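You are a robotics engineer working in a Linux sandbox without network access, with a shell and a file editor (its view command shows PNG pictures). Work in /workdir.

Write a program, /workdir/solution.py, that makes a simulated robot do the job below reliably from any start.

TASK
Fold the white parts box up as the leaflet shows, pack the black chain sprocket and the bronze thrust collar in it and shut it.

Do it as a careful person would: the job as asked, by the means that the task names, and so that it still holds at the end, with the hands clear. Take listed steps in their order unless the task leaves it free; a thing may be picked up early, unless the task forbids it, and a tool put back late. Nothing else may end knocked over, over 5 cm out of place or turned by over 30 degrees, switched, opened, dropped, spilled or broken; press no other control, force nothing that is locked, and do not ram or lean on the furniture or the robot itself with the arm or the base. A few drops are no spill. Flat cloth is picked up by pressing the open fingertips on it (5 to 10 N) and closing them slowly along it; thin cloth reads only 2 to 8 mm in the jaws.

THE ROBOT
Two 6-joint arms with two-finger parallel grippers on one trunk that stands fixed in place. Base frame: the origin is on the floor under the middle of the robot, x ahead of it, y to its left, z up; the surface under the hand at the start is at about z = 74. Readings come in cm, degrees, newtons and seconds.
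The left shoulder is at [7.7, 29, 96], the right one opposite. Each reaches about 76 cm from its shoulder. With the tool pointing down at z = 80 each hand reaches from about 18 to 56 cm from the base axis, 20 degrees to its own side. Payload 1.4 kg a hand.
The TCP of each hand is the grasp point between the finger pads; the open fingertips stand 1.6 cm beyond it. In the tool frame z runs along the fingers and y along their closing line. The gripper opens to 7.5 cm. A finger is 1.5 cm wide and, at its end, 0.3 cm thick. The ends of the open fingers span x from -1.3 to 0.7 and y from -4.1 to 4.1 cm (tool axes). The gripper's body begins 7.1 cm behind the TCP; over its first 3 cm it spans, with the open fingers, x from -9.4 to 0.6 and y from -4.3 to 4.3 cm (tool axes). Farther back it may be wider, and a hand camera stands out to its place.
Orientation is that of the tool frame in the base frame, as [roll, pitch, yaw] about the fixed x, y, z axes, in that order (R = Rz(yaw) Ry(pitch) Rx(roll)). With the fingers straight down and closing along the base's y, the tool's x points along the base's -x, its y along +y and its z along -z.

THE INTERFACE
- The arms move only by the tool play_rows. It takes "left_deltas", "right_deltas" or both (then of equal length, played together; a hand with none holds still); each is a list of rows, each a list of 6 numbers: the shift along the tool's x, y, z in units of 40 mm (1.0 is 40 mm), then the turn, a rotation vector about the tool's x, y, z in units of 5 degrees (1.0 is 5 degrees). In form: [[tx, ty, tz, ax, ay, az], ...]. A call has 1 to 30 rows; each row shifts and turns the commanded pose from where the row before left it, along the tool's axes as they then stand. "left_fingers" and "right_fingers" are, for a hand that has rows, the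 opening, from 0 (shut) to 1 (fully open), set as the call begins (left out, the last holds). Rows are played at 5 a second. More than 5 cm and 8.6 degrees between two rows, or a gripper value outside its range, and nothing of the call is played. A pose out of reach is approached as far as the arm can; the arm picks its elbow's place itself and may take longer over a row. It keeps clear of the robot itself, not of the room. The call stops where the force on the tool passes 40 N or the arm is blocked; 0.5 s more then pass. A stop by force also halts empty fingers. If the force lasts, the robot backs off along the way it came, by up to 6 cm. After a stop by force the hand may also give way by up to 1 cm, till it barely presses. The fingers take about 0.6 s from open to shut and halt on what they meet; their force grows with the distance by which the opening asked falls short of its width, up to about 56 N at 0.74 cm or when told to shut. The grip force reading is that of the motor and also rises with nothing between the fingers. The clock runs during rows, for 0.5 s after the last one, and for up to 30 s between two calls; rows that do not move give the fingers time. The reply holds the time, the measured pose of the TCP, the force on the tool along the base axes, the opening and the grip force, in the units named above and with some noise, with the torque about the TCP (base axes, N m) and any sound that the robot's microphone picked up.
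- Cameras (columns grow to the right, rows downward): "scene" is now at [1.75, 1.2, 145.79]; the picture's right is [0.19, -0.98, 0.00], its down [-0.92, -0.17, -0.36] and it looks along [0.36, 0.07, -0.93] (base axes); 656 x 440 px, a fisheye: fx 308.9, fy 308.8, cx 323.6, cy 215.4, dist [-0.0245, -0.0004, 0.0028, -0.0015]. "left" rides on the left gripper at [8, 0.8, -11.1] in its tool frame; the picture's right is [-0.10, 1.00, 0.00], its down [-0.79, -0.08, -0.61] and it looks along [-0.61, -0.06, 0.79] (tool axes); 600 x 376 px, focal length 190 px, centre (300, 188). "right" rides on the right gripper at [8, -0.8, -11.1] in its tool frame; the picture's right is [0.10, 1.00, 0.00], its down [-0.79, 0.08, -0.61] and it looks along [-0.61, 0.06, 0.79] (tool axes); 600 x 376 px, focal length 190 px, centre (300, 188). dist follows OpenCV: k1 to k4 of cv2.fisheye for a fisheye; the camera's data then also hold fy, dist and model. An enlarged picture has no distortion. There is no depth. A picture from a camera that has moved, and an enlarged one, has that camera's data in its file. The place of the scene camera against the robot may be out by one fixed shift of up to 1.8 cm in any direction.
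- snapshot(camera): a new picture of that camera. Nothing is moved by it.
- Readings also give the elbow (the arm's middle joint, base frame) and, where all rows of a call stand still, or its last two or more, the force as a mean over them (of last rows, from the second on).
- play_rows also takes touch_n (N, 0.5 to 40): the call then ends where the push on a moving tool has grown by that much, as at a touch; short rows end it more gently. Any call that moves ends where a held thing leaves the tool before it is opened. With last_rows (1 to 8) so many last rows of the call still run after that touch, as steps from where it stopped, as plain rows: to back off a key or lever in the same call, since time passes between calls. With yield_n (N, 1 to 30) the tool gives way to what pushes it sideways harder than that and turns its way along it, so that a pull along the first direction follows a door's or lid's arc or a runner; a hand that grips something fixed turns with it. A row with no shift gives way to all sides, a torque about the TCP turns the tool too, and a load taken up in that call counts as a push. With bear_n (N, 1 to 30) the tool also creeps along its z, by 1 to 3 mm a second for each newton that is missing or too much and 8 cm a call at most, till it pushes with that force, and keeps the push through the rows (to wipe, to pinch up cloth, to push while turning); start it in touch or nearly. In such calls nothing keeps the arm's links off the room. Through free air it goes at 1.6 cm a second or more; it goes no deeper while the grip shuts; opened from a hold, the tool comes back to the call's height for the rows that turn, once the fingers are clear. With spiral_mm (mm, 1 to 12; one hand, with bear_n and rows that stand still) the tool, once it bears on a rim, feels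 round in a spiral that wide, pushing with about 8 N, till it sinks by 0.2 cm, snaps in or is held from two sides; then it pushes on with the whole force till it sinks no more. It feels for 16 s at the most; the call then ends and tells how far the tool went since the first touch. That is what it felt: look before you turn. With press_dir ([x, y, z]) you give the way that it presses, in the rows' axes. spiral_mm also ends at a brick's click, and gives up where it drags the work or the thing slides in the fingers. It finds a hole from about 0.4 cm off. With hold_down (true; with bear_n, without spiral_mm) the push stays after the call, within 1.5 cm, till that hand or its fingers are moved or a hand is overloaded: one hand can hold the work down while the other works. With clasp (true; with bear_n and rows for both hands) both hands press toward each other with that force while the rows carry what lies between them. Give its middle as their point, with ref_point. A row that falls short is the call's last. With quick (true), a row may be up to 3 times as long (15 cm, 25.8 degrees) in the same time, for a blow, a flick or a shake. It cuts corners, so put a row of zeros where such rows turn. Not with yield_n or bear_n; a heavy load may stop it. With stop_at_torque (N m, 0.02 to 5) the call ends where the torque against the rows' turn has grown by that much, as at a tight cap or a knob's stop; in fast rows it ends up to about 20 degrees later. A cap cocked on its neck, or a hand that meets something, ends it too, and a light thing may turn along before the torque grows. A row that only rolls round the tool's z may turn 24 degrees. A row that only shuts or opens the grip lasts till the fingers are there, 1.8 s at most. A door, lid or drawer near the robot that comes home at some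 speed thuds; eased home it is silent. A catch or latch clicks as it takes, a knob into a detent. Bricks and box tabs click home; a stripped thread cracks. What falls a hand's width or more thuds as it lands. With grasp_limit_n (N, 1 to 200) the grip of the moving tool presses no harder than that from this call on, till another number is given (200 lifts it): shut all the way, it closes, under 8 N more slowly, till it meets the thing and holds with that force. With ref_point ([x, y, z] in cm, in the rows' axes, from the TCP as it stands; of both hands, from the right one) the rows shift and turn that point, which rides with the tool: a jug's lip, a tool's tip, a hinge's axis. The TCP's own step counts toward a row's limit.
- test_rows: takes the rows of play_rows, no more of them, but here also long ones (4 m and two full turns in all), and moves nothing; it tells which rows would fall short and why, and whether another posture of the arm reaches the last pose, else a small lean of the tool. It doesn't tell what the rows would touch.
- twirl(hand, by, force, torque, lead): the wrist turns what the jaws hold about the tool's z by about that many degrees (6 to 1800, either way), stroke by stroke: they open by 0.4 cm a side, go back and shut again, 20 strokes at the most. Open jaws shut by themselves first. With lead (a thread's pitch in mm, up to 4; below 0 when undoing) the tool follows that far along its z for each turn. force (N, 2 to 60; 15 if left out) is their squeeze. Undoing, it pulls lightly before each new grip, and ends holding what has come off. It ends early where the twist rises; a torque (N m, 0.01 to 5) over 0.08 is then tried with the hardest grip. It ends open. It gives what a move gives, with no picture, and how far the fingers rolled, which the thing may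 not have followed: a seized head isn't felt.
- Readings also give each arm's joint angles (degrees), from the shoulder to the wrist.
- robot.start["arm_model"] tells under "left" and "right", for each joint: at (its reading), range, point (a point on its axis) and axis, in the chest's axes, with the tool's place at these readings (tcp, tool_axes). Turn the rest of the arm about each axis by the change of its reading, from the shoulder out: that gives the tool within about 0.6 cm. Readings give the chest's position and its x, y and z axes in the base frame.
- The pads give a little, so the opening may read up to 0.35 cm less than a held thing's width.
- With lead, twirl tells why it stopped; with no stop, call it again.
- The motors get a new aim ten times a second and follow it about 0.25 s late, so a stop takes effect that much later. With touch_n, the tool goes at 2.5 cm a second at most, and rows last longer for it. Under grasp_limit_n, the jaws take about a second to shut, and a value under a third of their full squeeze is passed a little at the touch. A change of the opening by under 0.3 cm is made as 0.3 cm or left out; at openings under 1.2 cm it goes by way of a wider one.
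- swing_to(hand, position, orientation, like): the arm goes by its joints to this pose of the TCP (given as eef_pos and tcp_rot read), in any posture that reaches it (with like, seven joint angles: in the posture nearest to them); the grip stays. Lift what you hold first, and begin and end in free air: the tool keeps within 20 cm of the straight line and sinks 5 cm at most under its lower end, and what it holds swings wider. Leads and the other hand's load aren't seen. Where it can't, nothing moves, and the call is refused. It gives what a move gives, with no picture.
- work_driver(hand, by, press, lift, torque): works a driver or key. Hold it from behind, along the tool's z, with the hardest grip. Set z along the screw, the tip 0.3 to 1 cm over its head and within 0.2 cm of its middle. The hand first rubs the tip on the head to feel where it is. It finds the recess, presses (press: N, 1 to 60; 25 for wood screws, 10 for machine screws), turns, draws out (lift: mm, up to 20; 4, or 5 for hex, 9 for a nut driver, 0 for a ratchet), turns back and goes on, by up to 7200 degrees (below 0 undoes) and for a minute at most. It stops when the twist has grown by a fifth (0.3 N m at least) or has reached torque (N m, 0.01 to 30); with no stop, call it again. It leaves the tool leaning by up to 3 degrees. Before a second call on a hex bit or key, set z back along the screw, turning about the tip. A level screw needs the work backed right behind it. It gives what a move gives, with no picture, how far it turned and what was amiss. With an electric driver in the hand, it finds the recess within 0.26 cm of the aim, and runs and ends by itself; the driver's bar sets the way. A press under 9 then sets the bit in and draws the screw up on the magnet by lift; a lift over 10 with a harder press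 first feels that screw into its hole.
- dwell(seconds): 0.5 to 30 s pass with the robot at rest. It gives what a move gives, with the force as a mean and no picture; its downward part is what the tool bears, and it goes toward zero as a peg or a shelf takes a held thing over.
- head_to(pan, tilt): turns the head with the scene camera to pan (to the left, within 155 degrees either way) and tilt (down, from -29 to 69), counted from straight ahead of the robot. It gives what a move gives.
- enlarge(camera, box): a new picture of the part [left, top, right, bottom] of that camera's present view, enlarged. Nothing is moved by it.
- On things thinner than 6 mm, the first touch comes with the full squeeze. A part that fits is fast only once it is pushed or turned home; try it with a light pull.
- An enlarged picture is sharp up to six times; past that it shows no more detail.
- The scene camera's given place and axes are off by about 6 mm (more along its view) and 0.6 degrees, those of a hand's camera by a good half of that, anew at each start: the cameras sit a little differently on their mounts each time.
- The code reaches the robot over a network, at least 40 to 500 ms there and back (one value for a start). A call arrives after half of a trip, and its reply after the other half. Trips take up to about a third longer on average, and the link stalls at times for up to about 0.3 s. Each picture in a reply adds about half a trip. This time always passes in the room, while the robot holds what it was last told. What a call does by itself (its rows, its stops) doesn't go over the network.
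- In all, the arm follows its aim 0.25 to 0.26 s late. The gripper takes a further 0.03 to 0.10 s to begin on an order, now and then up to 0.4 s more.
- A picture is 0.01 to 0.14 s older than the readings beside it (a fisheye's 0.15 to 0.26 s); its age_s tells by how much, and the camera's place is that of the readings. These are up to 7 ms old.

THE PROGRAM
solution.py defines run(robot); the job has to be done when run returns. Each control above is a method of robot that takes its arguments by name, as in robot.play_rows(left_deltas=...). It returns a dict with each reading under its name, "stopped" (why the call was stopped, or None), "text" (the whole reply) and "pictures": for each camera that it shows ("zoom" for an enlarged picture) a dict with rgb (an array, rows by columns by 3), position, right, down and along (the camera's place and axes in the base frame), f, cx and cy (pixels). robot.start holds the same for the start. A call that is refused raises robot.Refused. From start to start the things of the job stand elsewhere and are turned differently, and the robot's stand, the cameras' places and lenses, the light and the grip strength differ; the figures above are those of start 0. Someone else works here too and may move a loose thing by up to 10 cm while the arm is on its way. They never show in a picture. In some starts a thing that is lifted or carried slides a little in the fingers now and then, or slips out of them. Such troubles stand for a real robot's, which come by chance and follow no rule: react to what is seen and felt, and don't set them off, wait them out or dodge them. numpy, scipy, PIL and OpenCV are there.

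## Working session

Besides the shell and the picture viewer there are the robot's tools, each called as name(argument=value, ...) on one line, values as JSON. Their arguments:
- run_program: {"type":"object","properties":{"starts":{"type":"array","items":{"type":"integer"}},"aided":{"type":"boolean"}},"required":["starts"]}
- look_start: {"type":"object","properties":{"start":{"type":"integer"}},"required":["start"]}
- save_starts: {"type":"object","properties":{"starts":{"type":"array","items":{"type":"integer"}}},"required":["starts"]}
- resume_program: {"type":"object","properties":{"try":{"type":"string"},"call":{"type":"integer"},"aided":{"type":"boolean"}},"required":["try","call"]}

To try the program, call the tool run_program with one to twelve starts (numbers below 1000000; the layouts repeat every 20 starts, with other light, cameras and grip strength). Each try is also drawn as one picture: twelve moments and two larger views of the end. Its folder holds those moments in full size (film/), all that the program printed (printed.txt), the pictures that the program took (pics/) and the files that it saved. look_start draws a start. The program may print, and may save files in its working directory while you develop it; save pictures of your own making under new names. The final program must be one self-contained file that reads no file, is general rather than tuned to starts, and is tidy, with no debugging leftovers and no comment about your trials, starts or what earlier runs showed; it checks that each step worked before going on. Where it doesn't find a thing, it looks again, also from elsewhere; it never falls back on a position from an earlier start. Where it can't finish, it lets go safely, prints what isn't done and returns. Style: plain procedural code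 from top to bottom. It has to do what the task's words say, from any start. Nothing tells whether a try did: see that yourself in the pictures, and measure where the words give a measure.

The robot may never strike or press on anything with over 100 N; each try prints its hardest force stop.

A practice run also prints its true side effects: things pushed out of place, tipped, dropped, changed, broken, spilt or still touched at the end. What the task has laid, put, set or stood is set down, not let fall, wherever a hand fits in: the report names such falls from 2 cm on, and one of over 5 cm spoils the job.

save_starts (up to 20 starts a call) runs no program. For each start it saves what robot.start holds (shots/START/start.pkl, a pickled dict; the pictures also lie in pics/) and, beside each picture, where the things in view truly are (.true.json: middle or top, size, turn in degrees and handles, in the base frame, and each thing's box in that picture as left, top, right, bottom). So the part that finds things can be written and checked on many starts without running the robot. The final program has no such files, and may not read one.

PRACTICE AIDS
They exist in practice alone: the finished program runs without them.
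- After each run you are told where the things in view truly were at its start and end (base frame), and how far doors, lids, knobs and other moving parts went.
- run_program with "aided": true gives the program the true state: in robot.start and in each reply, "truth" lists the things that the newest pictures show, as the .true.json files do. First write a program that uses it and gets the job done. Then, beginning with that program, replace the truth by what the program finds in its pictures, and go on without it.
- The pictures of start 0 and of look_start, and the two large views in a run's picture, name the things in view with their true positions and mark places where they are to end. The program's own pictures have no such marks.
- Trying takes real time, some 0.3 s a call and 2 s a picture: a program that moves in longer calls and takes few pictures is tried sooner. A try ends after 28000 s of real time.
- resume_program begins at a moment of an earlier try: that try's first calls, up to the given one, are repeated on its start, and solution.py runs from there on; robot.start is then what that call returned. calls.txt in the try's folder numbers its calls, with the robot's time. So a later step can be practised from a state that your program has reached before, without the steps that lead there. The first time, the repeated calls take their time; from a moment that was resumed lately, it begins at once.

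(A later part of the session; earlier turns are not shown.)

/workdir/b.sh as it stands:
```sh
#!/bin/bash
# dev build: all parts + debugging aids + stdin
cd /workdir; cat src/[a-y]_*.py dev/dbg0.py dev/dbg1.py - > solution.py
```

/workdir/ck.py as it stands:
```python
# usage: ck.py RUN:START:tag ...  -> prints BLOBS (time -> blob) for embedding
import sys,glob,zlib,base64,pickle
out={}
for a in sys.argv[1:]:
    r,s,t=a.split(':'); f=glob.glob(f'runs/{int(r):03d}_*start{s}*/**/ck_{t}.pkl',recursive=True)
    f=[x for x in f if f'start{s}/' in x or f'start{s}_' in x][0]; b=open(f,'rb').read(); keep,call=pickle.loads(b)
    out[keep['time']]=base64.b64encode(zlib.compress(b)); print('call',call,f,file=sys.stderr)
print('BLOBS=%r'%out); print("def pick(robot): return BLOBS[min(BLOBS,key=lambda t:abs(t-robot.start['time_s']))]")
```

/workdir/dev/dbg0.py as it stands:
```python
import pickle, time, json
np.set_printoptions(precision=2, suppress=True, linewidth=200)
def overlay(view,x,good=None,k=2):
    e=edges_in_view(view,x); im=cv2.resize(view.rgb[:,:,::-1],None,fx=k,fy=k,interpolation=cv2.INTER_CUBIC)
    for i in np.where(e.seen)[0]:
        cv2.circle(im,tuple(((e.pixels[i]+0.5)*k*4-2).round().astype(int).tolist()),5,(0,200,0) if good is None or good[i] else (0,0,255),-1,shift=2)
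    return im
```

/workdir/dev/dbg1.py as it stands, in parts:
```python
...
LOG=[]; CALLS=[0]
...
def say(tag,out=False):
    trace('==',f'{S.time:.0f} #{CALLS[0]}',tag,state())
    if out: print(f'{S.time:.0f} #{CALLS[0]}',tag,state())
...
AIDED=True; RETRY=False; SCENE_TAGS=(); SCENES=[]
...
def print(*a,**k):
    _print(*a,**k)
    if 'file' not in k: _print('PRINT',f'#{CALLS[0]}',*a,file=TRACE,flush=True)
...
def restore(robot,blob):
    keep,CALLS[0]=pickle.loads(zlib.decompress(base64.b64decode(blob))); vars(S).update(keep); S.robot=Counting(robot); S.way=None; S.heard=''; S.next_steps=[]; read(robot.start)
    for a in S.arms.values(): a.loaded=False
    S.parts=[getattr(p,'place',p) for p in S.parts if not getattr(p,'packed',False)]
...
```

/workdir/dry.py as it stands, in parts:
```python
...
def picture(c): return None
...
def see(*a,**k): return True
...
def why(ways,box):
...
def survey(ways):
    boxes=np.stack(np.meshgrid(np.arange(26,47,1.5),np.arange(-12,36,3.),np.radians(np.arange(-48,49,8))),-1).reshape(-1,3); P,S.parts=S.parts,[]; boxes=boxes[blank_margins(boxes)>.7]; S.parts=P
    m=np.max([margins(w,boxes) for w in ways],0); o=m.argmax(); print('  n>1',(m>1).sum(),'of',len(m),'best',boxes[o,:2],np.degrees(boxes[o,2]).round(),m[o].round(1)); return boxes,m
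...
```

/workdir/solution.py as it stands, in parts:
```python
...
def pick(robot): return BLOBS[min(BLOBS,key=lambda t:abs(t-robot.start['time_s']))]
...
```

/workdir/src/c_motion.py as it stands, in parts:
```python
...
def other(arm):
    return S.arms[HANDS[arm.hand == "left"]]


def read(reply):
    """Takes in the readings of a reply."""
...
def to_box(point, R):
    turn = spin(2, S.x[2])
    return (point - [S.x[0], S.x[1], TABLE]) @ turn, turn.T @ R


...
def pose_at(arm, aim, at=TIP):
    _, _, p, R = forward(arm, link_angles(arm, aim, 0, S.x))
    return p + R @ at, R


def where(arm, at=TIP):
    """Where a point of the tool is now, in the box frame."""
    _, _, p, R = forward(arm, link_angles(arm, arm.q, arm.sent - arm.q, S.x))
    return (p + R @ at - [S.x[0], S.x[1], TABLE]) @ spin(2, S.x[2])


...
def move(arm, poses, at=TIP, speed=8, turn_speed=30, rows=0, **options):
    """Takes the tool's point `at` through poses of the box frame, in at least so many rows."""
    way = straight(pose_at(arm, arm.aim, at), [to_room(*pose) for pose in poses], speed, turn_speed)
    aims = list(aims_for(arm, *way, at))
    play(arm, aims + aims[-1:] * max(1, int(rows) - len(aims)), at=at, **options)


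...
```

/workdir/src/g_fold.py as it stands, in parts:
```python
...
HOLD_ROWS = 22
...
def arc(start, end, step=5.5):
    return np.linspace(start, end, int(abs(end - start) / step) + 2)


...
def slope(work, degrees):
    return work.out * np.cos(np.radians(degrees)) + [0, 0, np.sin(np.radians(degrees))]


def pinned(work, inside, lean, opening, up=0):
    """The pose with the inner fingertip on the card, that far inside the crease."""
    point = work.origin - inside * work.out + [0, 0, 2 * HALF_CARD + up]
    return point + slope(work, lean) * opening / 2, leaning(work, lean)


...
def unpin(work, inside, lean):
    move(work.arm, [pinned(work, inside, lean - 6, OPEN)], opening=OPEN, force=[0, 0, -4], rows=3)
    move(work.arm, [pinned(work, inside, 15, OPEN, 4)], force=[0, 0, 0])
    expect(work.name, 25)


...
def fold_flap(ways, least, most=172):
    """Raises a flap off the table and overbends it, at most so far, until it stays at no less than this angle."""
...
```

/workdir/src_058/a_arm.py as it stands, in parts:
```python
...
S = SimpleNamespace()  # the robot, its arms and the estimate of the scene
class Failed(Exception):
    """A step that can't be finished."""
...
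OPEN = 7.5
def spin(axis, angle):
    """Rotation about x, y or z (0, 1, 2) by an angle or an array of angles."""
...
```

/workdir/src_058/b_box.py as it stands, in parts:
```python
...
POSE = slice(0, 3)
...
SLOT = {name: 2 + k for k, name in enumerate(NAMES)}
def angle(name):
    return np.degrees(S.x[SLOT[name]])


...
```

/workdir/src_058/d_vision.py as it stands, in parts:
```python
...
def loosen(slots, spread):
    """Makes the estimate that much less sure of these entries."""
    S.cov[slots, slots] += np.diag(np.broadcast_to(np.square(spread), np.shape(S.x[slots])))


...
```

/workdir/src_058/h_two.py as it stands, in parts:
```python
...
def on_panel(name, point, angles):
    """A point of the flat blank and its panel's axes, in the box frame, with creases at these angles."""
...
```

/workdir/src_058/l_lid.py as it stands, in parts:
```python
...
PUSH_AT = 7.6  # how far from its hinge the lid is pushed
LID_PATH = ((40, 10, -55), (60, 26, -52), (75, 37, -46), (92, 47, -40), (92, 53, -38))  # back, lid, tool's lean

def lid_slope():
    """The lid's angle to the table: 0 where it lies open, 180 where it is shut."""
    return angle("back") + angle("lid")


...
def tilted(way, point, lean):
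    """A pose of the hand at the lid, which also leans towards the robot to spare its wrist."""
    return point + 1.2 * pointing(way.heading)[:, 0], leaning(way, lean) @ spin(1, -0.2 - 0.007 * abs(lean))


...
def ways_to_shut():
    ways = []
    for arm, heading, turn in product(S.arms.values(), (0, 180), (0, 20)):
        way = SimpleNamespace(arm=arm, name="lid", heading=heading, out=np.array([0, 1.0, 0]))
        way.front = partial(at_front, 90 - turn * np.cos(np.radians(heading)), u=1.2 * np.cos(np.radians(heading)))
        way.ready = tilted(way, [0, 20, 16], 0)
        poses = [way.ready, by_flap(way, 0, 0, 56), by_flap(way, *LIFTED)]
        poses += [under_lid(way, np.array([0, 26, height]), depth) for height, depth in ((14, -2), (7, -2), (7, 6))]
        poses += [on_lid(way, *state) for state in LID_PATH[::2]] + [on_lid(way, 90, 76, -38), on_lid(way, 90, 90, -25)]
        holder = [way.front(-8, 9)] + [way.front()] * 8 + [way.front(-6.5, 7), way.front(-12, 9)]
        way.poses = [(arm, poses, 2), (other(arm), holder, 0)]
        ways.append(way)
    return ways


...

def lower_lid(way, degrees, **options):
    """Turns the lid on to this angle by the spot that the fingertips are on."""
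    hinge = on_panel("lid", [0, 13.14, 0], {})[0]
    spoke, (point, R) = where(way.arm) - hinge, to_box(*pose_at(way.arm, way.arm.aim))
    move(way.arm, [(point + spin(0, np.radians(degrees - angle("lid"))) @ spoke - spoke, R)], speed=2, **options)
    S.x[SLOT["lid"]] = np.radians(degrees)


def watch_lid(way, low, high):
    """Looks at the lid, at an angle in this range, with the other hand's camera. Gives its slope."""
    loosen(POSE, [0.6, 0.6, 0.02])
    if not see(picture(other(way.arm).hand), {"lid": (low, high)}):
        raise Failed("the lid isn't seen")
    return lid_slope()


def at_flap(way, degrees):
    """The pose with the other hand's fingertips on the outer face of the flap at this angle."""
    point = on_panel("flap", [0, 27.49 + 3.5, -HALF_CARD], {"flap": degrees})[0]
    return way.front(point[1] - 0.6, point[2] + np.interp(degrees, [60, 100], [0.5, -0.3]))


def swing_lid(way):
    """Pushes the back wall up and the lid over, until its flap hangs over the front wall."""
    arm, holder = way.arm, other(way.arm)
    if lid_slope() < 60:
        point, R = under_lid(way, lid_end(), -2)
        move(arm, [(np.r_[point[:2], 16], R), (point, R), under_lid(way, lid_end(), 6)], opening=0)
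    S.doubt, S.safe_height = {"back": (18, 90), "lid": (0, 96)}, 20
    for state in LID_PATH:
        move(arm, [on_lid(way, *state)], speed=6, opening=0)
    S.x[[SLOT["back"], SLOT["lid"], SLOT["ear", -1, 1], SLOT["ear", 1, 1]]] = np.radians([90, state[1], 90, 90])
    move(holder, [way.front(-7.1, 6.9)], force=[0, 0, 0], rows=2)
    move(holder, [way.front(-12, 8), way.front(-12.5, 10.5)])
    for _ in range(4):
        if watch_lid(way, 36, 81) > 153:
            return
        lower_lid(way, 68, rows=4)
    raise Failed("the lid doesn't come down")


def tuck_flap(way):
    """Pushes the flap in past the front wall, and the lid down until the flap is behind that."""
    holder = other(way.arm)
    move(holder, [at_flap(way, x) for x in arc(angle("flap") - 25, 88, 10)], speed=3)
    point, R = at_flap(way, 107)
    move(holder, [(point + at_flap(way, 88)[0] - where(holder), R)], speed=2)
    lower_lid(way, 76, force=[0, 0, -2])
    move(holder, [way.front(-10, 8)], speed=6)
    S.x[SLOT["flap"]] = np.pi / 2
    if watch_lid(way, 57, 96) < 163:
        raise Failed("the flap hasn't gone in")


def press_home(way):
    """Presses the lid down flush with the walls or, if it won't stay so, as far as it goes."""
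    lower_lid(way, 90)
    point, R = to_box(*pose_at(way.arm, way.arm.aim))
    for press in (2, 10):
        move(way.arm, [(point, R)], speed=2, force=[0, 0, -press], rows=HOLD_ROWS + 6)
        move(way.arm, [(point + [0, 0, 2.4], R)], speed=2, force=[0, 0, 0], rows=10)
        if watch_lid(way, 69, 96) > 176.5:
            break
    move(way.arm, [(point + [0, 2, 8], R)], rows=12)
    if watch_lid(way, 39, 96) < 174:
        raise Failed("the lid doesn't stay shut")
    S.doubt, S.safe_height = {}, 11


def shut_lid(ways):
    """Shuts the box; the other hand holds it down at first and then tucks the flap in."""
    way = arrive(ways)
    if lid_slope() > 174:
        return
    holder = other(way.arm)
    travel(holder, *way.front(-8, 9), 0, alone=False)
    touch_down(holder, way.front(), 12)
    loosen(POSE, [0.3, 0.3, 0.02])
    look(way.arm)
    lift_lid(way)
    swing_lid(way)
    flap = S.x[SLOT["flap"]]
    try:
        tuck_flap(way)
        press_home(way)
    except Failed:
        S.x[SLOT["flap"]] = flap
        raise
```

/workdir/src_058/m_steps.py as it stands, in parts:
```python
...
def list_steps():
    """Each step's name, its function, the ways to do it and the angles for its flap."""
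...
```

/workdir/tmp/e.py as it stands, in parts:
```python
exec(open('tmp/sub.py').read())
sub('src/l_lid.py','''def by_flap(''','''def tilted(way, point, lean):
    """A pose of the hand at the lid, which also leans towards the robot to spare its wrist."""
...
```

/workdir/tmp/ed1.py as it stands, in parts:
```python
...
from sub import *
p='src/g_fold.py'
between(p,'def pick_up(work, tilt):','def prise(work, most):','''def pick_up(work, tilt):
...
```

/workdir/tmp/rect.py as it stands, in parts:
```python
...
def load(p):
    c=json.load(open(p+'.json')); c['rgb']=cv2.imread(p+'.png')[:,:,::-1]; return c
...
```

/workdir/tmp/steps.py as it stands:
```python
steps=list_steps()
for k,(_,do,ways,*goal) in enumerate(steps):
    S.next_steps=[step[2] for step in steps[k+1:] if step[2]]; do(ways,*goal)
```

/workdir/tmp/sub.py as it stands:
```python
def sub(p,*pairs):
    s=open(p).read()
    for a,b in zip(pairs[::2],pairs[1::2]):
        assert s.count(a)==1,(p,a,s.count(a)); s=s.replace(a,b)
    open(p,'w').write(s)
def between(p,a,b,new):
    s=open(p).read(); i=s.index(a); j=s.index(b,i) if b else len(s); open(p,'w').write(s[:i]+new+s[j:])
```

```bash
cd /workdir; export OMP_NUM_THREADS=1; cat > tmp/ed2.py <<'EOF'
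import sys; sys.path.insert(0,'tmp')
from sub import *
sub('src/g_fold.py','pinned(work, inside, lean - 6, OPEN)]','pinned(work, inside, max(lean - 6, -2), OPEN)]')
p='src/l_lid.py'
sub(p,'''LID_PATH = (''','''HOVER = 156.5  # the lid's slope at which its flap just clears the front wall
LID_PATH = (''','tilted(way, [0, 20, 16], 0)','tilted(way, [0, 25, 18], 0)','way.front(-6.5, 7)','way.front(-6, 7)')
between(p,'def lower_lid(way','def at_flap','''def lower_lid(way, degrees, **options):
    """Turns the lid to this slope by the spot that the fingertips are on."""
    hinge = on_panel("lid", [0, 13.14, 0], {})[0]
    spoke, (point, R) = where(way.arm) - hinge, to_box(*pose_at(way.arm, way.arm.aim))
    move(way.arm, [(point + spin(0, np.radians(degrees - lid_slope())) @ spoke - spoke, R)], speed=2, **options)
    S.x[SLOT["lid"]] = np.radians(degrees - angle("back"))


def watch_lid(way, **ranges):
    """Looks at the lid with the other hand's camera, these creases being in doubt. Gives its slope."""
    loosen(POSE, [0.6, 0.6, 0.02])
    if not see(picture(other(way.arm).hand), ranges):
        raise Failed("the lid isn't seen")
    return lid_slope()


''')
between(p,'''    move(holder, [way.front(-12, 8), way.front(-12.5, 10.5)])
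    for _ in range(4):''','def shut_lid','''    move(holder, [way.front(-12, 8), way.front(-12.5, 10.5)])


def push_flap(way, depth):
    """Pushes the flap in past the front wall and holds it there while the lid comes down."""
    holder = other(way.arm)
    move(holder, [at_flap(way, x) for x in arc(min(angle("flap"), 65) - 25, 95, 10)], speed=3)
    miss = where(holder) - at_flap(way, 95)[0]
    for v, height, degrees in ((-6.1, 7.5, 160), (-6.2, 7, 163.5), (-6.8, 6.9, 168)):
        point, R = way.front(v + depth, height)
        move(holder, [(point - miss, R)], speed=2)
        lower_lid(way, degrees, force=[0, 0, -1.5])
    move(holder, [way.front(-12, 8), way.front(-12.5, 10.5)])


def tuck_flap(way):
    """Works the lid down until its flap is seen to be behind the front wall."""
    depth = 0
    for _ in range(12):
        seen = watch_lid(way, lid=(36, 96), flap=(43, 103))
        if seen > 163 and angle("flap") > 76:
            return
        lower_lid(way, HOVER, force=[0, 0, 0], rows=4)
        if abs(seen - HOVER) < 3.5:
            push_flap(way, depth)
            depth = min(depth + 0.4, 0.8)
    raise Failed("the flap doesn't go in")


def press_home(way):
    """Presses the lid down flush with the walls or, if it won't stay so, as far as it goes."""
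    lower_lid(way, 180)
    S.x[SLOT["flap"]] = np.pi / 2
    point, R = to_box(*pose_at(way.arm, way.arm.aim))
    for press in (2, 10):
        move(way.arm, [(point, R)], speed=2, force=[0, 0, -press], rows=HOLD_ROWS + 6)
        move(way.arm, [(point + [0, 0, 2.4], R)], speed=2, force=[0, 0, 0], rows=10)
        if watch_lid(way, lid=(69, 96)) > 176.5:
            break
    move(way.arm, [(point + [0, 2, 8], R)], rows=12)
    if watch_lid(way, lid=(39, 96)) < 174:
        raise Failed("the lid doesn't stay shut")
    S.doubt, S.safe_height = {}, 11


''')
EOF
python3 tmp/ed2.py; cat tmp/v4.py | head -40; cat dry.py | head -60; cat tmp/all.sh
```

```text
# v4.py A [code] : replay all logged looks with white=min(g,b)-A*r ; summary
import sys,json,pickle,glob,time
src=''.join(open(f).read() for f in sorted(glob.glob('src/[a-y]_*.py')))
if len(sys.argv)>3: src=eval(sys.argv[3])
exec(compile(src,'SRC','exec')); exec(open('dev/dbg0.py').read())
short=lambda n: n if isinstance(n,str) else n[0][0]+''.join('-+'[k>0] for k in n[1:])
A=.5; SH=[]; ER=[]; PE=[]; bad=[]; T=time.time()
for r in sys.argv[2].split(','):
  for f in sorted(glob.glob(f'runs/{r}*/log.pkl')):
    S.arms,LOG,S.table_edge=pickle.load(open(f,'rb'))
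    for k,(v,x0,c0,cr,xt,ro) in enumerate(LOG):
        if abs((x0-xt)[2])>.2 or k>(52 if '041' in f else 38) or k%int(sys.argv[1]): continue
        c=v.rgb.astype(np.float32); v.white=cv2.GaussianBlur(np.maximum(c[...,1:].min(2)-A*c[...,0],0) if A else c.min(2),(0,0),0.6)
        cr={n:((0,118) if n not in('back','lid') and n[0]!='ear' else b) for n,b in cr.items()}
        S.x,S.cov=x0.copy(),c0.copy(); S.x[4:6]=xt[4:6]; ok=see(v,cr,ro); second=False
        d=S.x-xt; d[SLOT['top']]=d[SLOT['inner']]=0
        if ok: SH.append(S.share); ER+=[abs(np.degrees(d[SLOT[n]])) for n in cr]; PE.append(np.r_[d[:2],np.degrees(d[2])])
        if not ok or second or abs(d[CREASES]).max()>.07: bad.append(f"{f[6:8]}:{f.split('start')[1][:-8]}:{k}{v.name[0]} {'2nd ' if second and ok else ''}"+(str({short(n):(round(angle(n)),round(np.degrees(xt[SLOT[n]]))) for n in NAMES[1:] if abs(d[SLOT[n]])>.07}) if ok else 'FAIL'))
print(A,'n',len(SH),'share',np.percentile(SH,[0,3,10,50]),'crease err',np.percentile(ER,[50,90,97]),'pose sd',np.std(PE,0),f'{time.time()-T:.0f}s'); print(len(bad),'; '.join(bad).replace("'",''))
# offline dry run: usage dry.py START [steps-expression]; ideal robot, no vision
import sys,json,pickle,glob,time,traceback
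src=''.join(open(f).read() for f in sorted(glob.glob('src/[a-y]_*.py'))); exec(compile(src,'SRC','exec'))
np.set_printoptions(precision=1,suppress=True,linewidth=200)
n=int(sys.argv[1]); st=pickle.load(open(f'shots/{n}/start.pkl','rb')); T={}
for c in ['scene','left','right']:
    for t in json.load(open(f'shots/{n}/pics/000_{c}.true.json'))['things']: T[t['name']]=t
LAY=[(39,14.9,6),(43.1,10.2,0),(40.1,18.2,12),(38.8,12.5,9),(31.2,20.8,-15),(38.7,28.8,0),(39.1,4.6,0),(43.4,20.4,14),(30,4,19),(32.4,17.6,30),(40.4,20.8,7),(28.4,18.3,-17),(40.9,16.2,-27),(39.6,19.6,-4),(32.9,12.2,-37),(31.9,14.1,25),(41.6,17.3,23),(30.7,15.1,-17),(28.8,29.9,-160),(33.8,5.4,-4)]
S.arms={h:make_arm(st,h) for h in HANDS}; read(dict(st,stopped=None)); x,y,a=LAY[n]; start_estimate(x,y,np.radians(a)); S.safe_height=8; S.next_steps=[]
try: R=json.load(open('tmp/room.json'))[str(n)]
except Exception: R=dict(edge=min(25,x-8),foot=[{0:65,8:48,6:51}.get(n,57),25],yaw=-90,parts=[T[k]['centre'][:2] for k in ('black chain sprocket','bronze thrust collar') if k in T])
S.table_edge=R['edge']; S.table_end=R['end']; S.leaflet=SimpleNamespace(foot=np.array([*R['foot'],TABLE]),axes=spin(2,np.radians(R['yaw']+90))@spin(1,np.radians(15))@spin(2,-np.pi/2),half_width=22)
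S.parts=[np.array(p) for p in R['parts']]
CLOCK=[0,0]; LAST=[None]
def panel_gap(c,r):
    turns,shifts=panel_frames(S.x)[:2]; out={}
    for k,nm in enumerate(NAMES):
        if abs(turns[k][2,2])>.99 and shifts[k][2]<TABLE+.5 and turns[k][2,2]>0: continue
        p=(c-shifts[k])@turns[k]; o=np.array(PANELS[nm][3]); s=np.roll(o,-1,0)-o; w=s[:,::-1]*[1,-1]/norm(s)[:,None]
        b=np.maximum((p[...,:2]@w.T-(o*w).sum(1)).max(-1),0); out[nm]=(np.hypot(b,p[...,2])-r-.15).min()
    return out
def play(arm,aims,opening=None,force=None,at=TIP,**o):
    if opening is not None: arm.opening=max(opening,.2)
    S.heard='click'
    if opening==0 and o.get('grasp_limit_n')==12: arm.opening=6.7
    Q=np.array(aims); Qt=Q+sag(arm,Q); c,r=balls(arm,Qt,arm.opening); c2,r2=balls(other(arm),other(arm).aim,other(arm).opening)
    w=[(norm(c[:,:,None]-c2)-r[:,None]-r2).min(),(room_gap(c)-r).min(),slack(arm,Q).min(),(c[:,2:,2]-r[2:]).min()-TABLE]
    f=sys._getframe(1)
    while f.f_code.co_name in('move','glide','<listcomp>','pin','touch_down','travel','rise','park'): f=f.f_back
    mine=f.f_locals.get('way',f.f_locals.get('work')); nm=getattr(mine,'name',None)
    skip=[k for k in NAMES if nm in lineage(k) or k in lineage(nm)[:3]*(nm in('inner','lid','flap','back'))] if nm and mine.arm is arm else []
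    hit={k:round(float(g),1) for k,g in panel_gap(c,r).items() if g<0 and k not in skip and f.f_code.co_name not in('drag','carry')}
    hit={k:g for k,g in hit.items() if not (f.f_code.co_name=='roll_front' and k[0]=='ear' and k[2]<0)}
    if w[0]<4.5 or w[1]<.7 or w[2]<1 or w[3]<0 or hit: print('  TIGHT',f.f_code.co_name,f.f_lineno-f.f_code.co_firstlineno,arm.hand[0],'arms/room/joint/table',np.round(w,1),hit)
    arm.aim=arm.sent=arm.q=Q[-1]; CLOCK[0]+=0.2*len(Q)+0.8*(1+(len(Q)-1)//30); CLOCK[1]+=1; return True
def look(arm): CLOCK[0]+=.6; S.doubt={}
S.doubt={}; S.way=None
def picture(c): return None
def find_discs(v,xs,ys): return [np.array([xs.mean(),ys.mean()])]
def see(*a,**k): return True
def parts_inside(arm): return [np.array([-2.9,0,0])]*(2-len(S.parts))
def fit_fingertips(v): pass
def convey(arm,poses,**o): arm.opening=2.8; move(arm,poses,**o)
def wrap(name):
    f=globals()[name]
    def g(*a,**k):
        t=time.time(); r=f(*a,**k)
        if name in('drag','carry'): print(' ',name,a[0].arm.hand[0],'to',S.x[:2],np.degrees(S.x[2]).round())
        elif name=='station': LAST[0]=r; CLOCK[0]+=time.time()-t
        else: print(f'{CLOCK[0]:.0f}s {CLOCK[1]}',name,getattr(a[0][0],'name','') if a else '',LAST[0] and LAST[0].arm.hand[0],f'cpu {time.time()-t:.1f}')
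        return r
    globals()[name]=g
for k in 'drag carry station fold_flap fold_ear roll_front pack shut_lid'.split():
    if k in globals(): wrap(k)
_prise=prise
def prise(work,most):
    a=angle(work.name); _prise(work,most)
    S.x[SLOT[work.name]]=np.radians(18 if work.name=='inner' else 24 if a<5 else 62 if most<120 else 72)
def why(ways,box):
    box=np.array([[box[0],box[1],np.radians(box[2])]]); turn,shift=spin(2,box[0,2]),np.r_[box[0,:2],TABLE]
#!/bin/bash
cd /workdir; seq ${1:-0} ${2:-19} | xargs -P2 -I{} sh -c 'python3 dry.py {} > tmp/dry_{}.txt 2>&1'
for n in $(seq ${1:-0} ${2:-19}); do echo "$n: drags $(grep -c ' drag ' tmp/dry_$n.txt) carries $(grep -c ' carry ' tmp/dry_$n.txt) | $(tail -1 tmp/dry_$n.txt)"; grep TIGHT tmp/dry_$n.txt | grep -v "hold_blank 3\|roll_front" | sort | uniq | head -4; done
```

```bash
cd /workdir; export OMP_NUM_THREADS=1; cat > tmp/v5.py <<'EOF'
import sys,json,pickle,glob,time
src=''.join(open(f).read() for f in sorted(glob.glob('src/[a-y]_*.py')))
exec(compile(src,'SRC','exec')); exec(open('dev/dbg0.py').read())
for r in sys.argv[1].split(','):
  for f in sorted(glob.glob(f'runs/{r}*/log.pkl')):
    S.arms,LOG,S.table_edge=pickle.load(open(f,'rb'))
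    for k,(v,x0,c0,cr,xt,ro) in enumerate(LOG):
        if v.name=='scene' or np.degrees(xt[SLOT['back']]+xt[SLOT['lid']])<135: continue
        c=v.rgb.astype(np.float32); v.white=cv2.GaussianBlur(np.maximum(c[...,1:].min(2)-.5*c[...,0],0),(0,0),0.6)
        S.x,S.cov=x0.copy(),c0.copy(); t=time.time(); S.x[SLOT['flap']]=np.radians(60); ok=see(v,dict(lid=(36,96),flap=(43,103)))
        print(f[5:-8],k,v.name,ok,f'{S.share:.2f}',[round(angle(n)) for n in('back','lid','flap')],[round(np.degrees(xt[SLOT[n]])) for n in('back','lid','flap')],f'{time.time()-t:.1f}s')
        if len(sys.argv)>2: cv2.imwrite(f'tmp/o_{r}_{k}.png',overlay(v,S.x,S.good if ok else None))
EOF
python3 tmp/v5.py 058,048,046,045,044 o; sed -n '60,$p' dry.py
```

```text
048_start18 5 left True 0.73 [89, 51, 74] [90, 51, 73] 7.5s
048_start18 6 left True 0.86 [89, 65, 72] [90, 64, 73] 7.5s
048_start18 7 left True 0.86 [89, 83, 78] [88, 86, 92] 3.7s
048_start18 8 left True 0.71 [89, 92, 76] [89, 94, 86] 7.3s
048_start18 9 left True 0.95 [89, 92, 76] [88, 95, 85] 3.7s
046_start18 0 left True 0.84 [90, 53, 87] [90, 53, 84] 3.7s
046_start18 1 left True 0.88 [90, 66, 85] [90, 66, 84] 7.6s
046_start18 2 left True 0.94 [89, 82, 81] [88, 84, 94] 3.5s
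046_start18 3 left True 0.67 [89, 90, 78] [90, 92, 90] 7.3s
046_start18 4 left False 0.67 [89, 85, 60] [84, 63, 90] 7.4s
045_start18 0 left False 0.67 [90, 53, 60] [90, 54, 95] 7.2s
045_start18 1 left True 0.64 [90, 53, 99] [90, 53, 95] 7.5s
045_start18 2 left True 0.83 [90, 66, 64] [90, 65, 95] 8.0s
045_start18 3 left True 0.86 [90, 68, 70] [90, 67, 95] 4.0s
045_start18 4 left True 0.86 [88, 69, 84] [90, 67, 116] 4.0s
045_start18 5 left True 0.81 [90, 79, 79] [87, 83, 125] 8.0s
045_start18 6 left True 0.87 [87, 89, 76] [88, 88, 95] 3.9s
045_start18 7 left True 0.84 [87, 89, 76] [88, 89, 95] 3.9s
045_start18 8 left True 0.64 [87, 96, 73] [88, 95, 95] 7.8s
045_start18 9 left True 0.62 [87, 93, 74] [82, 58, 95] 8.0s
    box=np.array([[box[0],box[1],np.radians(box[2])]]); turn,shift=spin(2,box[0,2]),np.r_[box[0,:2],TABLE]
    for way in sorted(ways,key=lambda w:-margins(w,box)[0])[:4]:
        out=[]; B=[]
        for arm,poses,op in way.poses:
            p,R=map(np.array,zip(*poses)); q=aims_for(arm,p@turn.T+shift,turn@R); sl=slack(arm,q); k=sl.argmin(); room=np.degrees(np.minimum(q[k]-arm.limits[:,0],arm.limits[:,1]-q[k]))
            c,r=balls(arm,q,op); B.append(c); out.append(f'{arm.hand[0]} slack {sl.min():.0f}@{k} J{room.argmin()+1 if room.min()<=sl.min()+.01 else "str"} room {(room_gap(c)-r).min():.1f}')
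        if len(B)==2: g=(norm(B[0][:,:,None]-B[1][:,None])-r[:,None]-r).min((1,2)); out.append(f'gap {g}')
        print('   ',*out)
def survey(ways):
    boxes=np.stack(np.meshgrid(np.arange(26,47,1.5),np.arange(-12,36,3.),np.radians(np.arange(-48,49,8))),-1).reshape(-1,3); P,S.parts=S.parts,[]; boxes=boxes[blank_margins(boxes)>.7]; S.parts=P
    m=np.max([margins(w,boxes) for w in ways],0); o=m.argmax(); print('  n>1',(m>1).sum(),'of',len(m),'best',boxes[o,:2],np.degrees(boxes[o,2]).round(),m[o].round(1)); return boxes,m
def zoom(*a): pass
checkpoint=zoom
for arm in S.arms.values(): arm.aim=arm.sent=arm.q=parked(arm,0); arm.adrift=False; arm.force=np.zeros(3)
for arm in S.arms.values(): calibrate(arm)
put_aside(); print('parts',[np.round(p).tolist() for p in R['parts']],[p.round().tolist() for p in S.parts],round(CLOCK[0]))
exec(sys.argv[2] if len(sys.argv)>2 else open('tmp/steps.py').read())
```

```bash
cd /workdir; export OMP_NUM_THREADS=1; ls -la runs/058_start14/ | head -30; python3 - <<'EOF'
import pickle,numpy as np
a,L,e=pickle.load(open('runs/058_start14/log.pkl','rb')); print(len(L))
for k,l in enumerate(L[20:]): print(k+20,l[0].name,np.degrees(l[4][7:10]).round(),np.degrees(l[4][3:7]).round())
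EOF
```

```text
total 4116
drwxr-xr-x   2 agent agent    4096 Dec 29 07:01 .
drwxr-xr-x 102 agent agent    4096 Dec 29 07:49 ..
-rw-r--r--   1 agent agent   13430 Jan  1  1970 calls.txt
-rw-r--r--   1 agent agent   30130 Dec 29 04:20 ck_10.pkl
-rw-r--r--   1 agent agent   30130 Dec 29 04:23 ck_11.pkl
-rw-r--r--   1 agent agent   30130 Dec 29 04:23 ck_12.pkl
-rw-r--r--   1 agent agent   29923 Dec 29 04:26 ck_13.pkl
-rw-r--r--   1 agent agent   30217 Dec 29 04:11 ck_8.pkl
-rw-r--r--   1 agent agent   30078 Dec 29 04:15 ck_9.pkl
-rw-r--r--   1 agent agent 1755140 Jan  1  1970 film.png
-rw-r--r--   1 agent agent     274 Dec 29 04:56 printed.txt
-rw-r--r--   1 agent agent 2046838 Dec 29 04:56 scenes.pkl
-rw-r--r--   1 agent agent  114667 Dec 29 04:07 solution.py
-rw-r--r--   1 agent agent   68887 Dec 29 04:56 trace.txtTraceback (most recent call last):
  File "<stdin>", line 2, in <module>
FileNotFoundError: [Errno 2] No such file or directory: 'runs/058_start14/log.pkl'
```

```bash
cd /workdir; export OMP_NUM_THREADS=1; df -h . | tail -1; du -sh runs; sed -i "s/np.radians(60); ok/np.radians(90); ok/" tmp/v5.py; python3 tmp/v5.py 048,046 o
```

```text
/dev/vda        252G  2.3G   79G   3% /
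740M	runs
048_start18 5 left True 0.72 [89, 51, 72] [90, 51, 73] 8.0s
048_start18 6 left True 0.86 [89, 65, 72] [90, 64, 73] 4.0s
048_start18 7 left True 0.93 [89, 83, 79] [88, 86, 92] 4.1s
048_start18 8 left True 0.71 [89, 92, 76] [89, 94, 86] 7.7s
048_start18 9 left True 0.87 [89, 92, 77] [88, 95, 85] 3.8s
046_start18 0 left True 0.84 [90, 53, 87] [90, 53, 84] 3.7s
046_start18 1 left True 0.88 [90, 66, 84] [90, 66, 84] 3.6s
046_start18 2 left True 0.94 [89, 82, 81] [88, 84, 94] 3.8s
046_start18 3 left True 0.67 [89, 90, 78] [90, 92, 90] 7.6s
046_start18 4 left False 0.67 [89, 85, 90] [84, 63, 90] 7.3s
```

View /workdir/tmp/o_048_6.png

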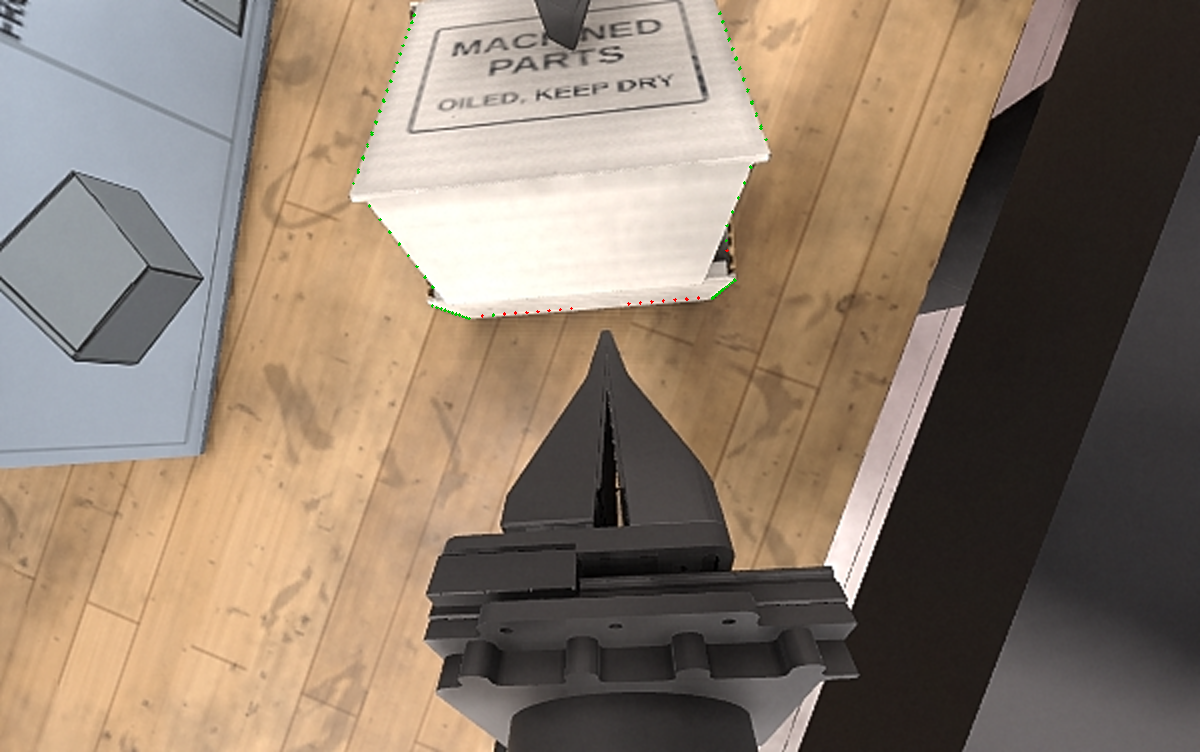

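```bash
cd /workdir; export OMP_NUM_THREADS=1; cat > tmp/ed3.py <<'EOF'
import sys; sys.path.insert(0,'tmp')
from sub import *
p='src/l_lid.py'
sub(p,'''    move(way.arm, [(point + spin(0, np.radians(degrees - lid_slope())) @ spoke - spoke, R)], speed=2, **options)
''','''    start = min(lid_slope(), np.degrees(np.arctan2(spoke[2], spoke[1])) + 10)
    move(way.arm, [(point + spin(0, np.radians(degrees - start)) @ spoke - spoke, R)], speed=2, **options)
''')
between(p,'def push_flap','def press_home','''def push_flap(way, depth):
    """Pushes the flap in past the front wall and holds it there while the lid comes down."""
    holder = other(way.arm)
    move(holder, [at_flap(way, x) for x in arc(min(angle("flap"), 65) - 25, 95, 10)], speed=3)
    miss = where(holder) - at_flap(way, 95)[0]
    for v, height, degrees in ((-6.1, 7.5, 160), (-6.2, 7, 163.5), (-6.8, 6.9, 167)):
        point, R = way.front(v + depth, height)
        move(holder, [(point - miss, R)], speed=2)
        lower_lid(way, degrees, force=[0, 0, -1.5])
    move(holder, [way.front(-12, 8), way.front(-12.5, 10.5)])
    lower_lid(way, 171)
    S.x[SLOT["flap"]] = np.pi / 2


def flap_is_in(way):
    """Looks down along the front wall to see that the flap doesn't stick out over it."""
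    move(other(way.arm), [way.front(-9.5, 12)])
    watch_lid(way, flap=(40, 100))
    move(other(way.arm), [way.front(-12.5, 10.5)])
    return lid_slope() + angle("flap") > 241


def tuck_flap(way):
    """Works the lid down until its flap is behind the front wall."""
    depth, rest = 0, S.x[SLOT["flap"]]
    for _ in range(12):
        seen = watch_lid(way, lid=(36, 96))
        if seen > 165 and flap_is_in(way):
            return
        S.x[SLOT["flap"]] = rest
        lower_lid(way, HOVER, force=[0, 0, 0], rows=4)
        if abs(seen - HOVER) < 3.5:
            push_flap(way, depth)
            depth = min(depth + 0.4, 0.8)
    raise Failed("the flap doesn't go in")


''')
EOF
python3 tmp/ed3.py; cat tmp/steps.py; sed -n '/def watch_lid\|def see\|lid_slope/p' dry.py
```

```text
steps=list_steps()
for k,(_,do,ways,*goal) in enumerate(steps):
    S.next_steps=[step[2] for step in steps[k+1:] if step[2]]; do(ways,*goal)
def see(*a,**k): return True
```

```bash
cd /workdir; export OMP_NUM_THREADS=1; cat > tmp/ed4.py <<'EOF'
import sys; sys.path.insert(0,'tmp')
from sub import *
p='src/l_lid.py'
between(p,'def flap_is_in','def press_home','''def flap_is_in(way):
    """Sees whether the lid is well down and, from over the front wall, that its flap doesn't stick out."""
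    if watch_lid(way, lid=(36, 96)) < 165:
        return False
    move(other(way.arm), [way.front(-9.5, 12)])
    watch_lid(way, flap=(40, 100))
    move(other(way.arm), [way.front(-12.5, 10.5)])
    return lid_slope() + angle("flap") > 241


def tuck_flap(way):
    """Works the lid down until its flap is behind the front wall."""
    rest = S.x[SLOT["flap"]]
    for depth in (0, 0.4, 0.8):
        hover = hover_lid(way)
        push_flap(way, depth)
        if flap_is_in(way):
            return
        move(way.arm, [hover], speed=2, force=[0, 0, 0], rows=8)
        S.x[SLOT["flap"]] = rest
    raise Failed("the flap doesn't go in")


''')
sub(p,'def push_flap(way, depth):','''def hover_lid(way):
    """Brings the lid to where its flap just clears the front wall. Gives the pose of the hand on it."""
    for _ in range(5):
        seen = watch_lid(way, lid=(36, 96))
        lower_lid(way, HOVER, rows=4)
        if abs(seen - HOVER) < 3.5:
            return to_box(*pose_at(way.arm, way.arm.aim))
    raise Failed("the lid doesn't follow the hand")


def push_flap(way, depth):''','''        tuck_flap(way)
        press_home(way)''','''        if not flap_is_in(way):
            tuck_flap(way)
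        press_home(way)''')
EOF
python3 tmp/ed4.py; grep -n "^def watch_lid\|^def lift_lid\|^def pick_up\|^def fold_flap" dry.py; cat >> dry.py <<'EOF'
EOF
python3 - <<'EOF'
s=open('/workdir/dry.py').read()
s=s.replace("_prise=prise\n","""_pick_up=pick_up
def pick_up(work,tilt):
    _pick_up(work,tilt); S.x[SLOT[work.name]]=np.radians(20)
def watch_lid(way,**r):
    if 'flap' in r: S.x[SLOT['flap']]=np.pi/2
    return lid_slope()
_prise=prise
""")
open('/workdir/dry.py','w').write(s)
EOF
time python3 dry.py 14 | tail -40
```

```text
parts [[24.0, -15.0], [48.0, -5.0]] [[30.0, -32.0], [50.0, -26.0]] 83
  drag l to [39.5 33. ] -37.0
121s 56 fold_flap inner l cpu 0.1
187s 86 fold_flap ('side', 1) l cpu 0.1
250s 114 fold_flap ('side', -1) l cpu 0.1
  carry l to [36.5  6. ] -5.0
310s 136 fold_ear ('ear', -1, -1) r cpu 0.6
350s 150 fold_ear ('ear', 1, -1) r cpu 0.1
395s 166 fold_ear ('ear', -1, 1) l cpu 0.1
435s 180 fold_ear ('ear', 1, 1) l cpu 0.1
  TIGHT raise_front 8 r arms/room/joint/table [14.9  5.5 45.3  1.4] {'inner': -0.5}
  TIGHT snap_tabs 4 r arms/room/joint/table [ 8.3  9.9 18.4  3.5] {('ear', -1, -1): -0.7, ('ear', 1, -1): -0.2}
  TIGHT snap_tabs 7 r arms/room/joint/table [ 8.2  9.9 18.6  3.2] {('ear', -1, -1): -0.7, ('ear', 1, -1): -0.3}
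  TIGHT snap_tabs 7 r arms/room/joint/table [ 8.2  9.9 18.8  3.2] {('ear', -1, -1): -0.0}
  TIGHT snap_tabs 10 r arms/room/joint/table [ 8.2  9.9 18.8  3.2] {('ear', -1, -1): -0.0}
496s 210 roll_front  r cpu 0.1
569s 241 fold_flap ('wing', 1) l cpu 0.1
632s 269 fold_flap ('wing', -1) l cpu 0.1
672s 287 fold_flap flap l cpu 0.1
738s 321 pack  r cpu 0.1
  carry l to [36.5  6. ] -5.0
  carry l to [36.5  6. ] -5.0
  carry l to [36.5  6. ] -5.0
  carry l to [36.5  6. ] -5.0
  carry l to [36.5  6. ] -5.0
  carry l to [36.5  6. ] -5.0
  carry l to [36.5  6. ] -5.0
  carry l to [36.5  6. ] -5.0
  carry l to [36.5  6. ] -5.0
  carry l to [36.5  6. ] -5.0
  TIGHT push_flap 3 r arms/room/joint/table [ 7.1  9.9 16.5  7.8] {'flap': -0.5}
  TIGHT push_flap 7 r arms/room/joint/table [ 6.  12.5 14.3  7.4] {'flap': -0.7}
  TIGHT push_flap 7 r arms/room/joint/table [ 5.8 12.5 14.4  6.9] {'flap': -0.7}
  TIGHT push_flap 7 r arms/room/joint/table [ 6.  12.5 15.   6.8] {'flap': -0.0}
  TIGHT push_flap 9 r arms/room/joint/table [ 7.4  9.6 17.8  7.1] {'flap': -0.0}
954s 420 shut_lid lid l cpu 14.9
real	0m17.094s
user	0m15.866s
sys	0m1.116s
```

```bash
cd /workdir; export OMP_NUM_THREADS=1; cat > tmp/q.py <<'EOF'
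for nm,a in [(('side',-1),90),(('side',1),90),('front',90),('top',80),('inner',100),(('wing',1),90),(('wing',-1),90),('flap',60)]+[(('ear',s,t),88) for s in(-1,1) for t in(-1,1)]: S.x[SLOT[nm]]=np.radians(a)
S.parts=[]
for rp,ln in (([0,20,16],0),([0,25,18],0),([0,25,16],0),([0,25,18],-15),([0,24,18],-25),([0,25,17],-30)):
    ways=ways_to_shut()
    for w in ways: w.ready=tilted(w,rp,ln); w.poses[0][1][0]=w.ready
    print(rp,ln); b,m=survey(ways); why(ways,(36.5,6,-5)) if ln==0 else 0
EOF
python3 dry.py 14 "$(cat tmp/q.py)" | cut -c1-200
```

```text
parts [[24.0, -15.0], [48.0, -5.0]] [[30.0, -32.0], [50.0, -26.0]] 83
[0, 20, 16] 0
  n>1 0 of 1739 best [ 38. -12.] -32.0 0.6
    l slack 26@3 J5 room 3.8 r slack 14@9 J6 room 10.0 gap [22.9 34.5 13.1 35.2 34.4 28.1 22.9 13.7  7.9  4.8 10.5]
    l slack 26@3 J5 room 3.8 r slack -13@9 J6 room 10.7 gap [22.9 34.5 13.3 35.3 34.5 28.1 23.  13.8  8.   4.8 10.5]
    r slack -42@3 J4 room -5.6 l slack -27@10 J4 room 6.5 gap [-0.4 -5.   4.8 -4.3 -6.3 -4.  -4.8 -2.6 -2.4 -4.2 -5.2]
    r slack -42@3 J4 room -5.6 l slack -30@10 J4 room 6.4 gap [-2.  -4.8  3.4 -3.6 -5.1 -4.  -4.8 -1.9 -1.5 -3.  -3.7]
[0, 25, 18] 0
  n>1 0 of 1739 best [ 38. -12.] -32.0 0.6
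    l slack 26@3 J5 room 3.8 r slack 14@9 J6 room 10.0 gap [28.  34.5 13.1 35.2 34.4 28.1 22.9 13.7  7.9  4.8 10.5]
    l slack 26@3 J5 room 3.8 r slack -13@9 J6 room 10.7 gap [28.  34.5 13.3 35.3 34.5 28.1 23.  13.8  8.   4.8 10.5]
    r slack -42@3 J4 room -5.6 l slack -27@10 J4 room 6.5 gap [-0.7 -5.   4.8 -4.3 -6.3 -4.  -4.8 -2.6 -2.4 -4.2 -5.2]
    r slack -42@3 J4 room -5.6 l slack -30@10 J4 room 6.4 gap [-1.9 -4.8  3.4 -3.6 -5.1 -4.  -4.8 -1.9 -1.5 -3.  -3.7]
[0, 25, 16] 0
  n>1 0 of 1739 best [ 38. -12.] -32.0 0.6
    l slack 26@3 J5 room 3.8 r slack 14@9 J6 room 10.0 gap [27.8 34.5 13.1 35.2 34.4 28.1 22.9 13.7  7.9  4.8 10.5]
    l slack 26@3 J5 room 3.8 r slack -13@9 J6 room 10.7 gap [27.9 34.5 13.3 35.3 34.5 28.1 23.  13.8  8.   4.8 10.5]
    r slack -42@3 J4 room -5.6 l slack -27@10 J4 room 6.5 gap [-0.5 -5.   4.8 -4.3 -6.3 -4.  -4.8 -2.6 -2.4 -4.2 -5.2]
    r slack -42@3 J4 room -5.6 l slack -30@10 J4 room 6.4 gap [-1.6 -4.8  3.4 -3.6 -5.1 -4.  -4.8 -1.9 -1.5 -3.  -3.7]
[0, 25, 18] -15
  n>1 0 of 1739 best [ 38. -12.] -32.0 0.6
[0, 24, 18] -25
  n>1 0 of 1739 best [ 38. -12.] -32.0 0.6
[0, 25, 17] -30
  n>1 0 of 1739 best [ 38. -12.] -32.0 0.6
```

```bash
cd /workdir; export OMP_NUM_THREADS=1; sed -i 's/way.front(-6, 7), way.front(-12, 9)\]/way.front(-8, 7), way.front(-12, 9)]/' src/l_lid.py; sed -i 's/; why(ways,(36.5,6,-5)) if ln==0 else 0//' tmp/q.py; python3 dry.py 14 "$(cat tmp/q.py)" | cut -c1-200; time bash tmp/all.sh 2>&1 | grep -v "snap_tabs\|raise_front\|push_flap" | cut -c1-170
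```

```text
parts [[24.0, -15.0], [48.0, -5.0]] [[30.0, -32.0], [50.0, -26.0]] 83
[0, 20, 16] 0
  n>1 275 of 1739 best [ 38. -12.] -32.0 2.6
[0, 25, 18] 0
  n>1 273 of 1739 best [ 36.5 -12. ] -32.0 2.6
[0, 25, 16] 0
  n>1 275 of 1739 best [ 38. -12.] -32.0 2.6
[0, 25, 18] -15
  n>1 275 of 1739 best [ 38. -12.] -32.0 2.6
[0, 24, 18] -25
  n>1 275 of 1739 best [ 38. -12.] -32.0 2.6
[0, 25, 17] -30
  n>1 275 of 1739 best [ 38. -12.] -32.0 2.6
0: drags 1 carries 2 | 851s 366 shut_lid lid l cpu 0.1
1: drags 1 carries 2 | 849s 366 shut_lid lid l cpu 0.1
2: drags 1 carries 2 | 844s 368 shut_lid lid l cpu 0.1
3: drags 1 carries 2 | 847s 368 shut_lid lid l cpu 0.1
4: drags 1 carries 3 | 858s 374 shut_lid lid l cpu 0.1
5: drags 0 carries 2 | 835s 359 shut_lid lid l cpu 0.2
6: drags 1 carries 3 | 860s 374 shut_lid lid l cpu 0.1
7: drags 1 carries 2 | 848s 368 shut_lid lid l cpu 0.1
8: drags 3 carries 3 | 887s 389 shut_lid lid l cpu 0.1
9: drags 1 carries 2 | 844s 366 shut_lid lid l cpu 0.1
10: drags 0 carries 3 | 846s 367 shut_lid lid l cpu 0.1
11: drags 1 carries 2 | 851s 366 shut_lid lid l cpu 0.1
12: drags 1 carries 2 | 847s 367 shut_lid lid l cpu 0.1
13: drags 0 carries 3 | 846s 367 shut_lid lid l cpu 0.1
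14: drags 1 carries 1 | 832s 359 shut_lid lid l cpu 0.1
15: drags 1 carries 2 | 842s 366 shut_lid lid l cpu 0.1
16: drags 1 carries 2 | 843s 366 shut_lid lid l cpu 0.1
17: drags 1 carries 2 | 852s 365 shut_lid lid l cpu 0.1
18: drags 1 carries 5 | 880s 383 shut_lid lid r cpu 1.2
19: drags 1 carries 1 | 837s 360 shut_lid lid l cpu 0.1
real	0m30.199s
user	0m55.697s
sys	0m3.739s
```

```bash
cd /workdir; export OMP_NUM_THREADS=1; cat tmp/dry_*.txt | grep TIGHT | grep -v "snap_tabs\|raise_front\|push_flap\|roll_front" | cut -c1-130 | sort | uniq | head; cat > tmp/e_prise.py <<'EOF'
def run(robot):
    global AIDED; AIDED=False
    restore(robot,pick(robot)); st=list_steps()
    for k,goal in ((2,17),(1,36),(8,15),(9,15),(10,15)):
        with suppress(Failed): fold_flap(st[k][2],goal)
    say('end',True)
EOF
(python3 ck.py 49:1:1 49:11:1 49:12:1; cat tmp/e_prise.py) | ./b.sh
```

```text
  TIGHT station 22 r arms/room/joint/table [48.3  0.2 10.3 14.9] {}
call 85 runs/049_start1/ck_1.pkl
call 87 runs/049_start11/ck_1.pkl
call 76 runs/049_start12/ck_1.pkl
```

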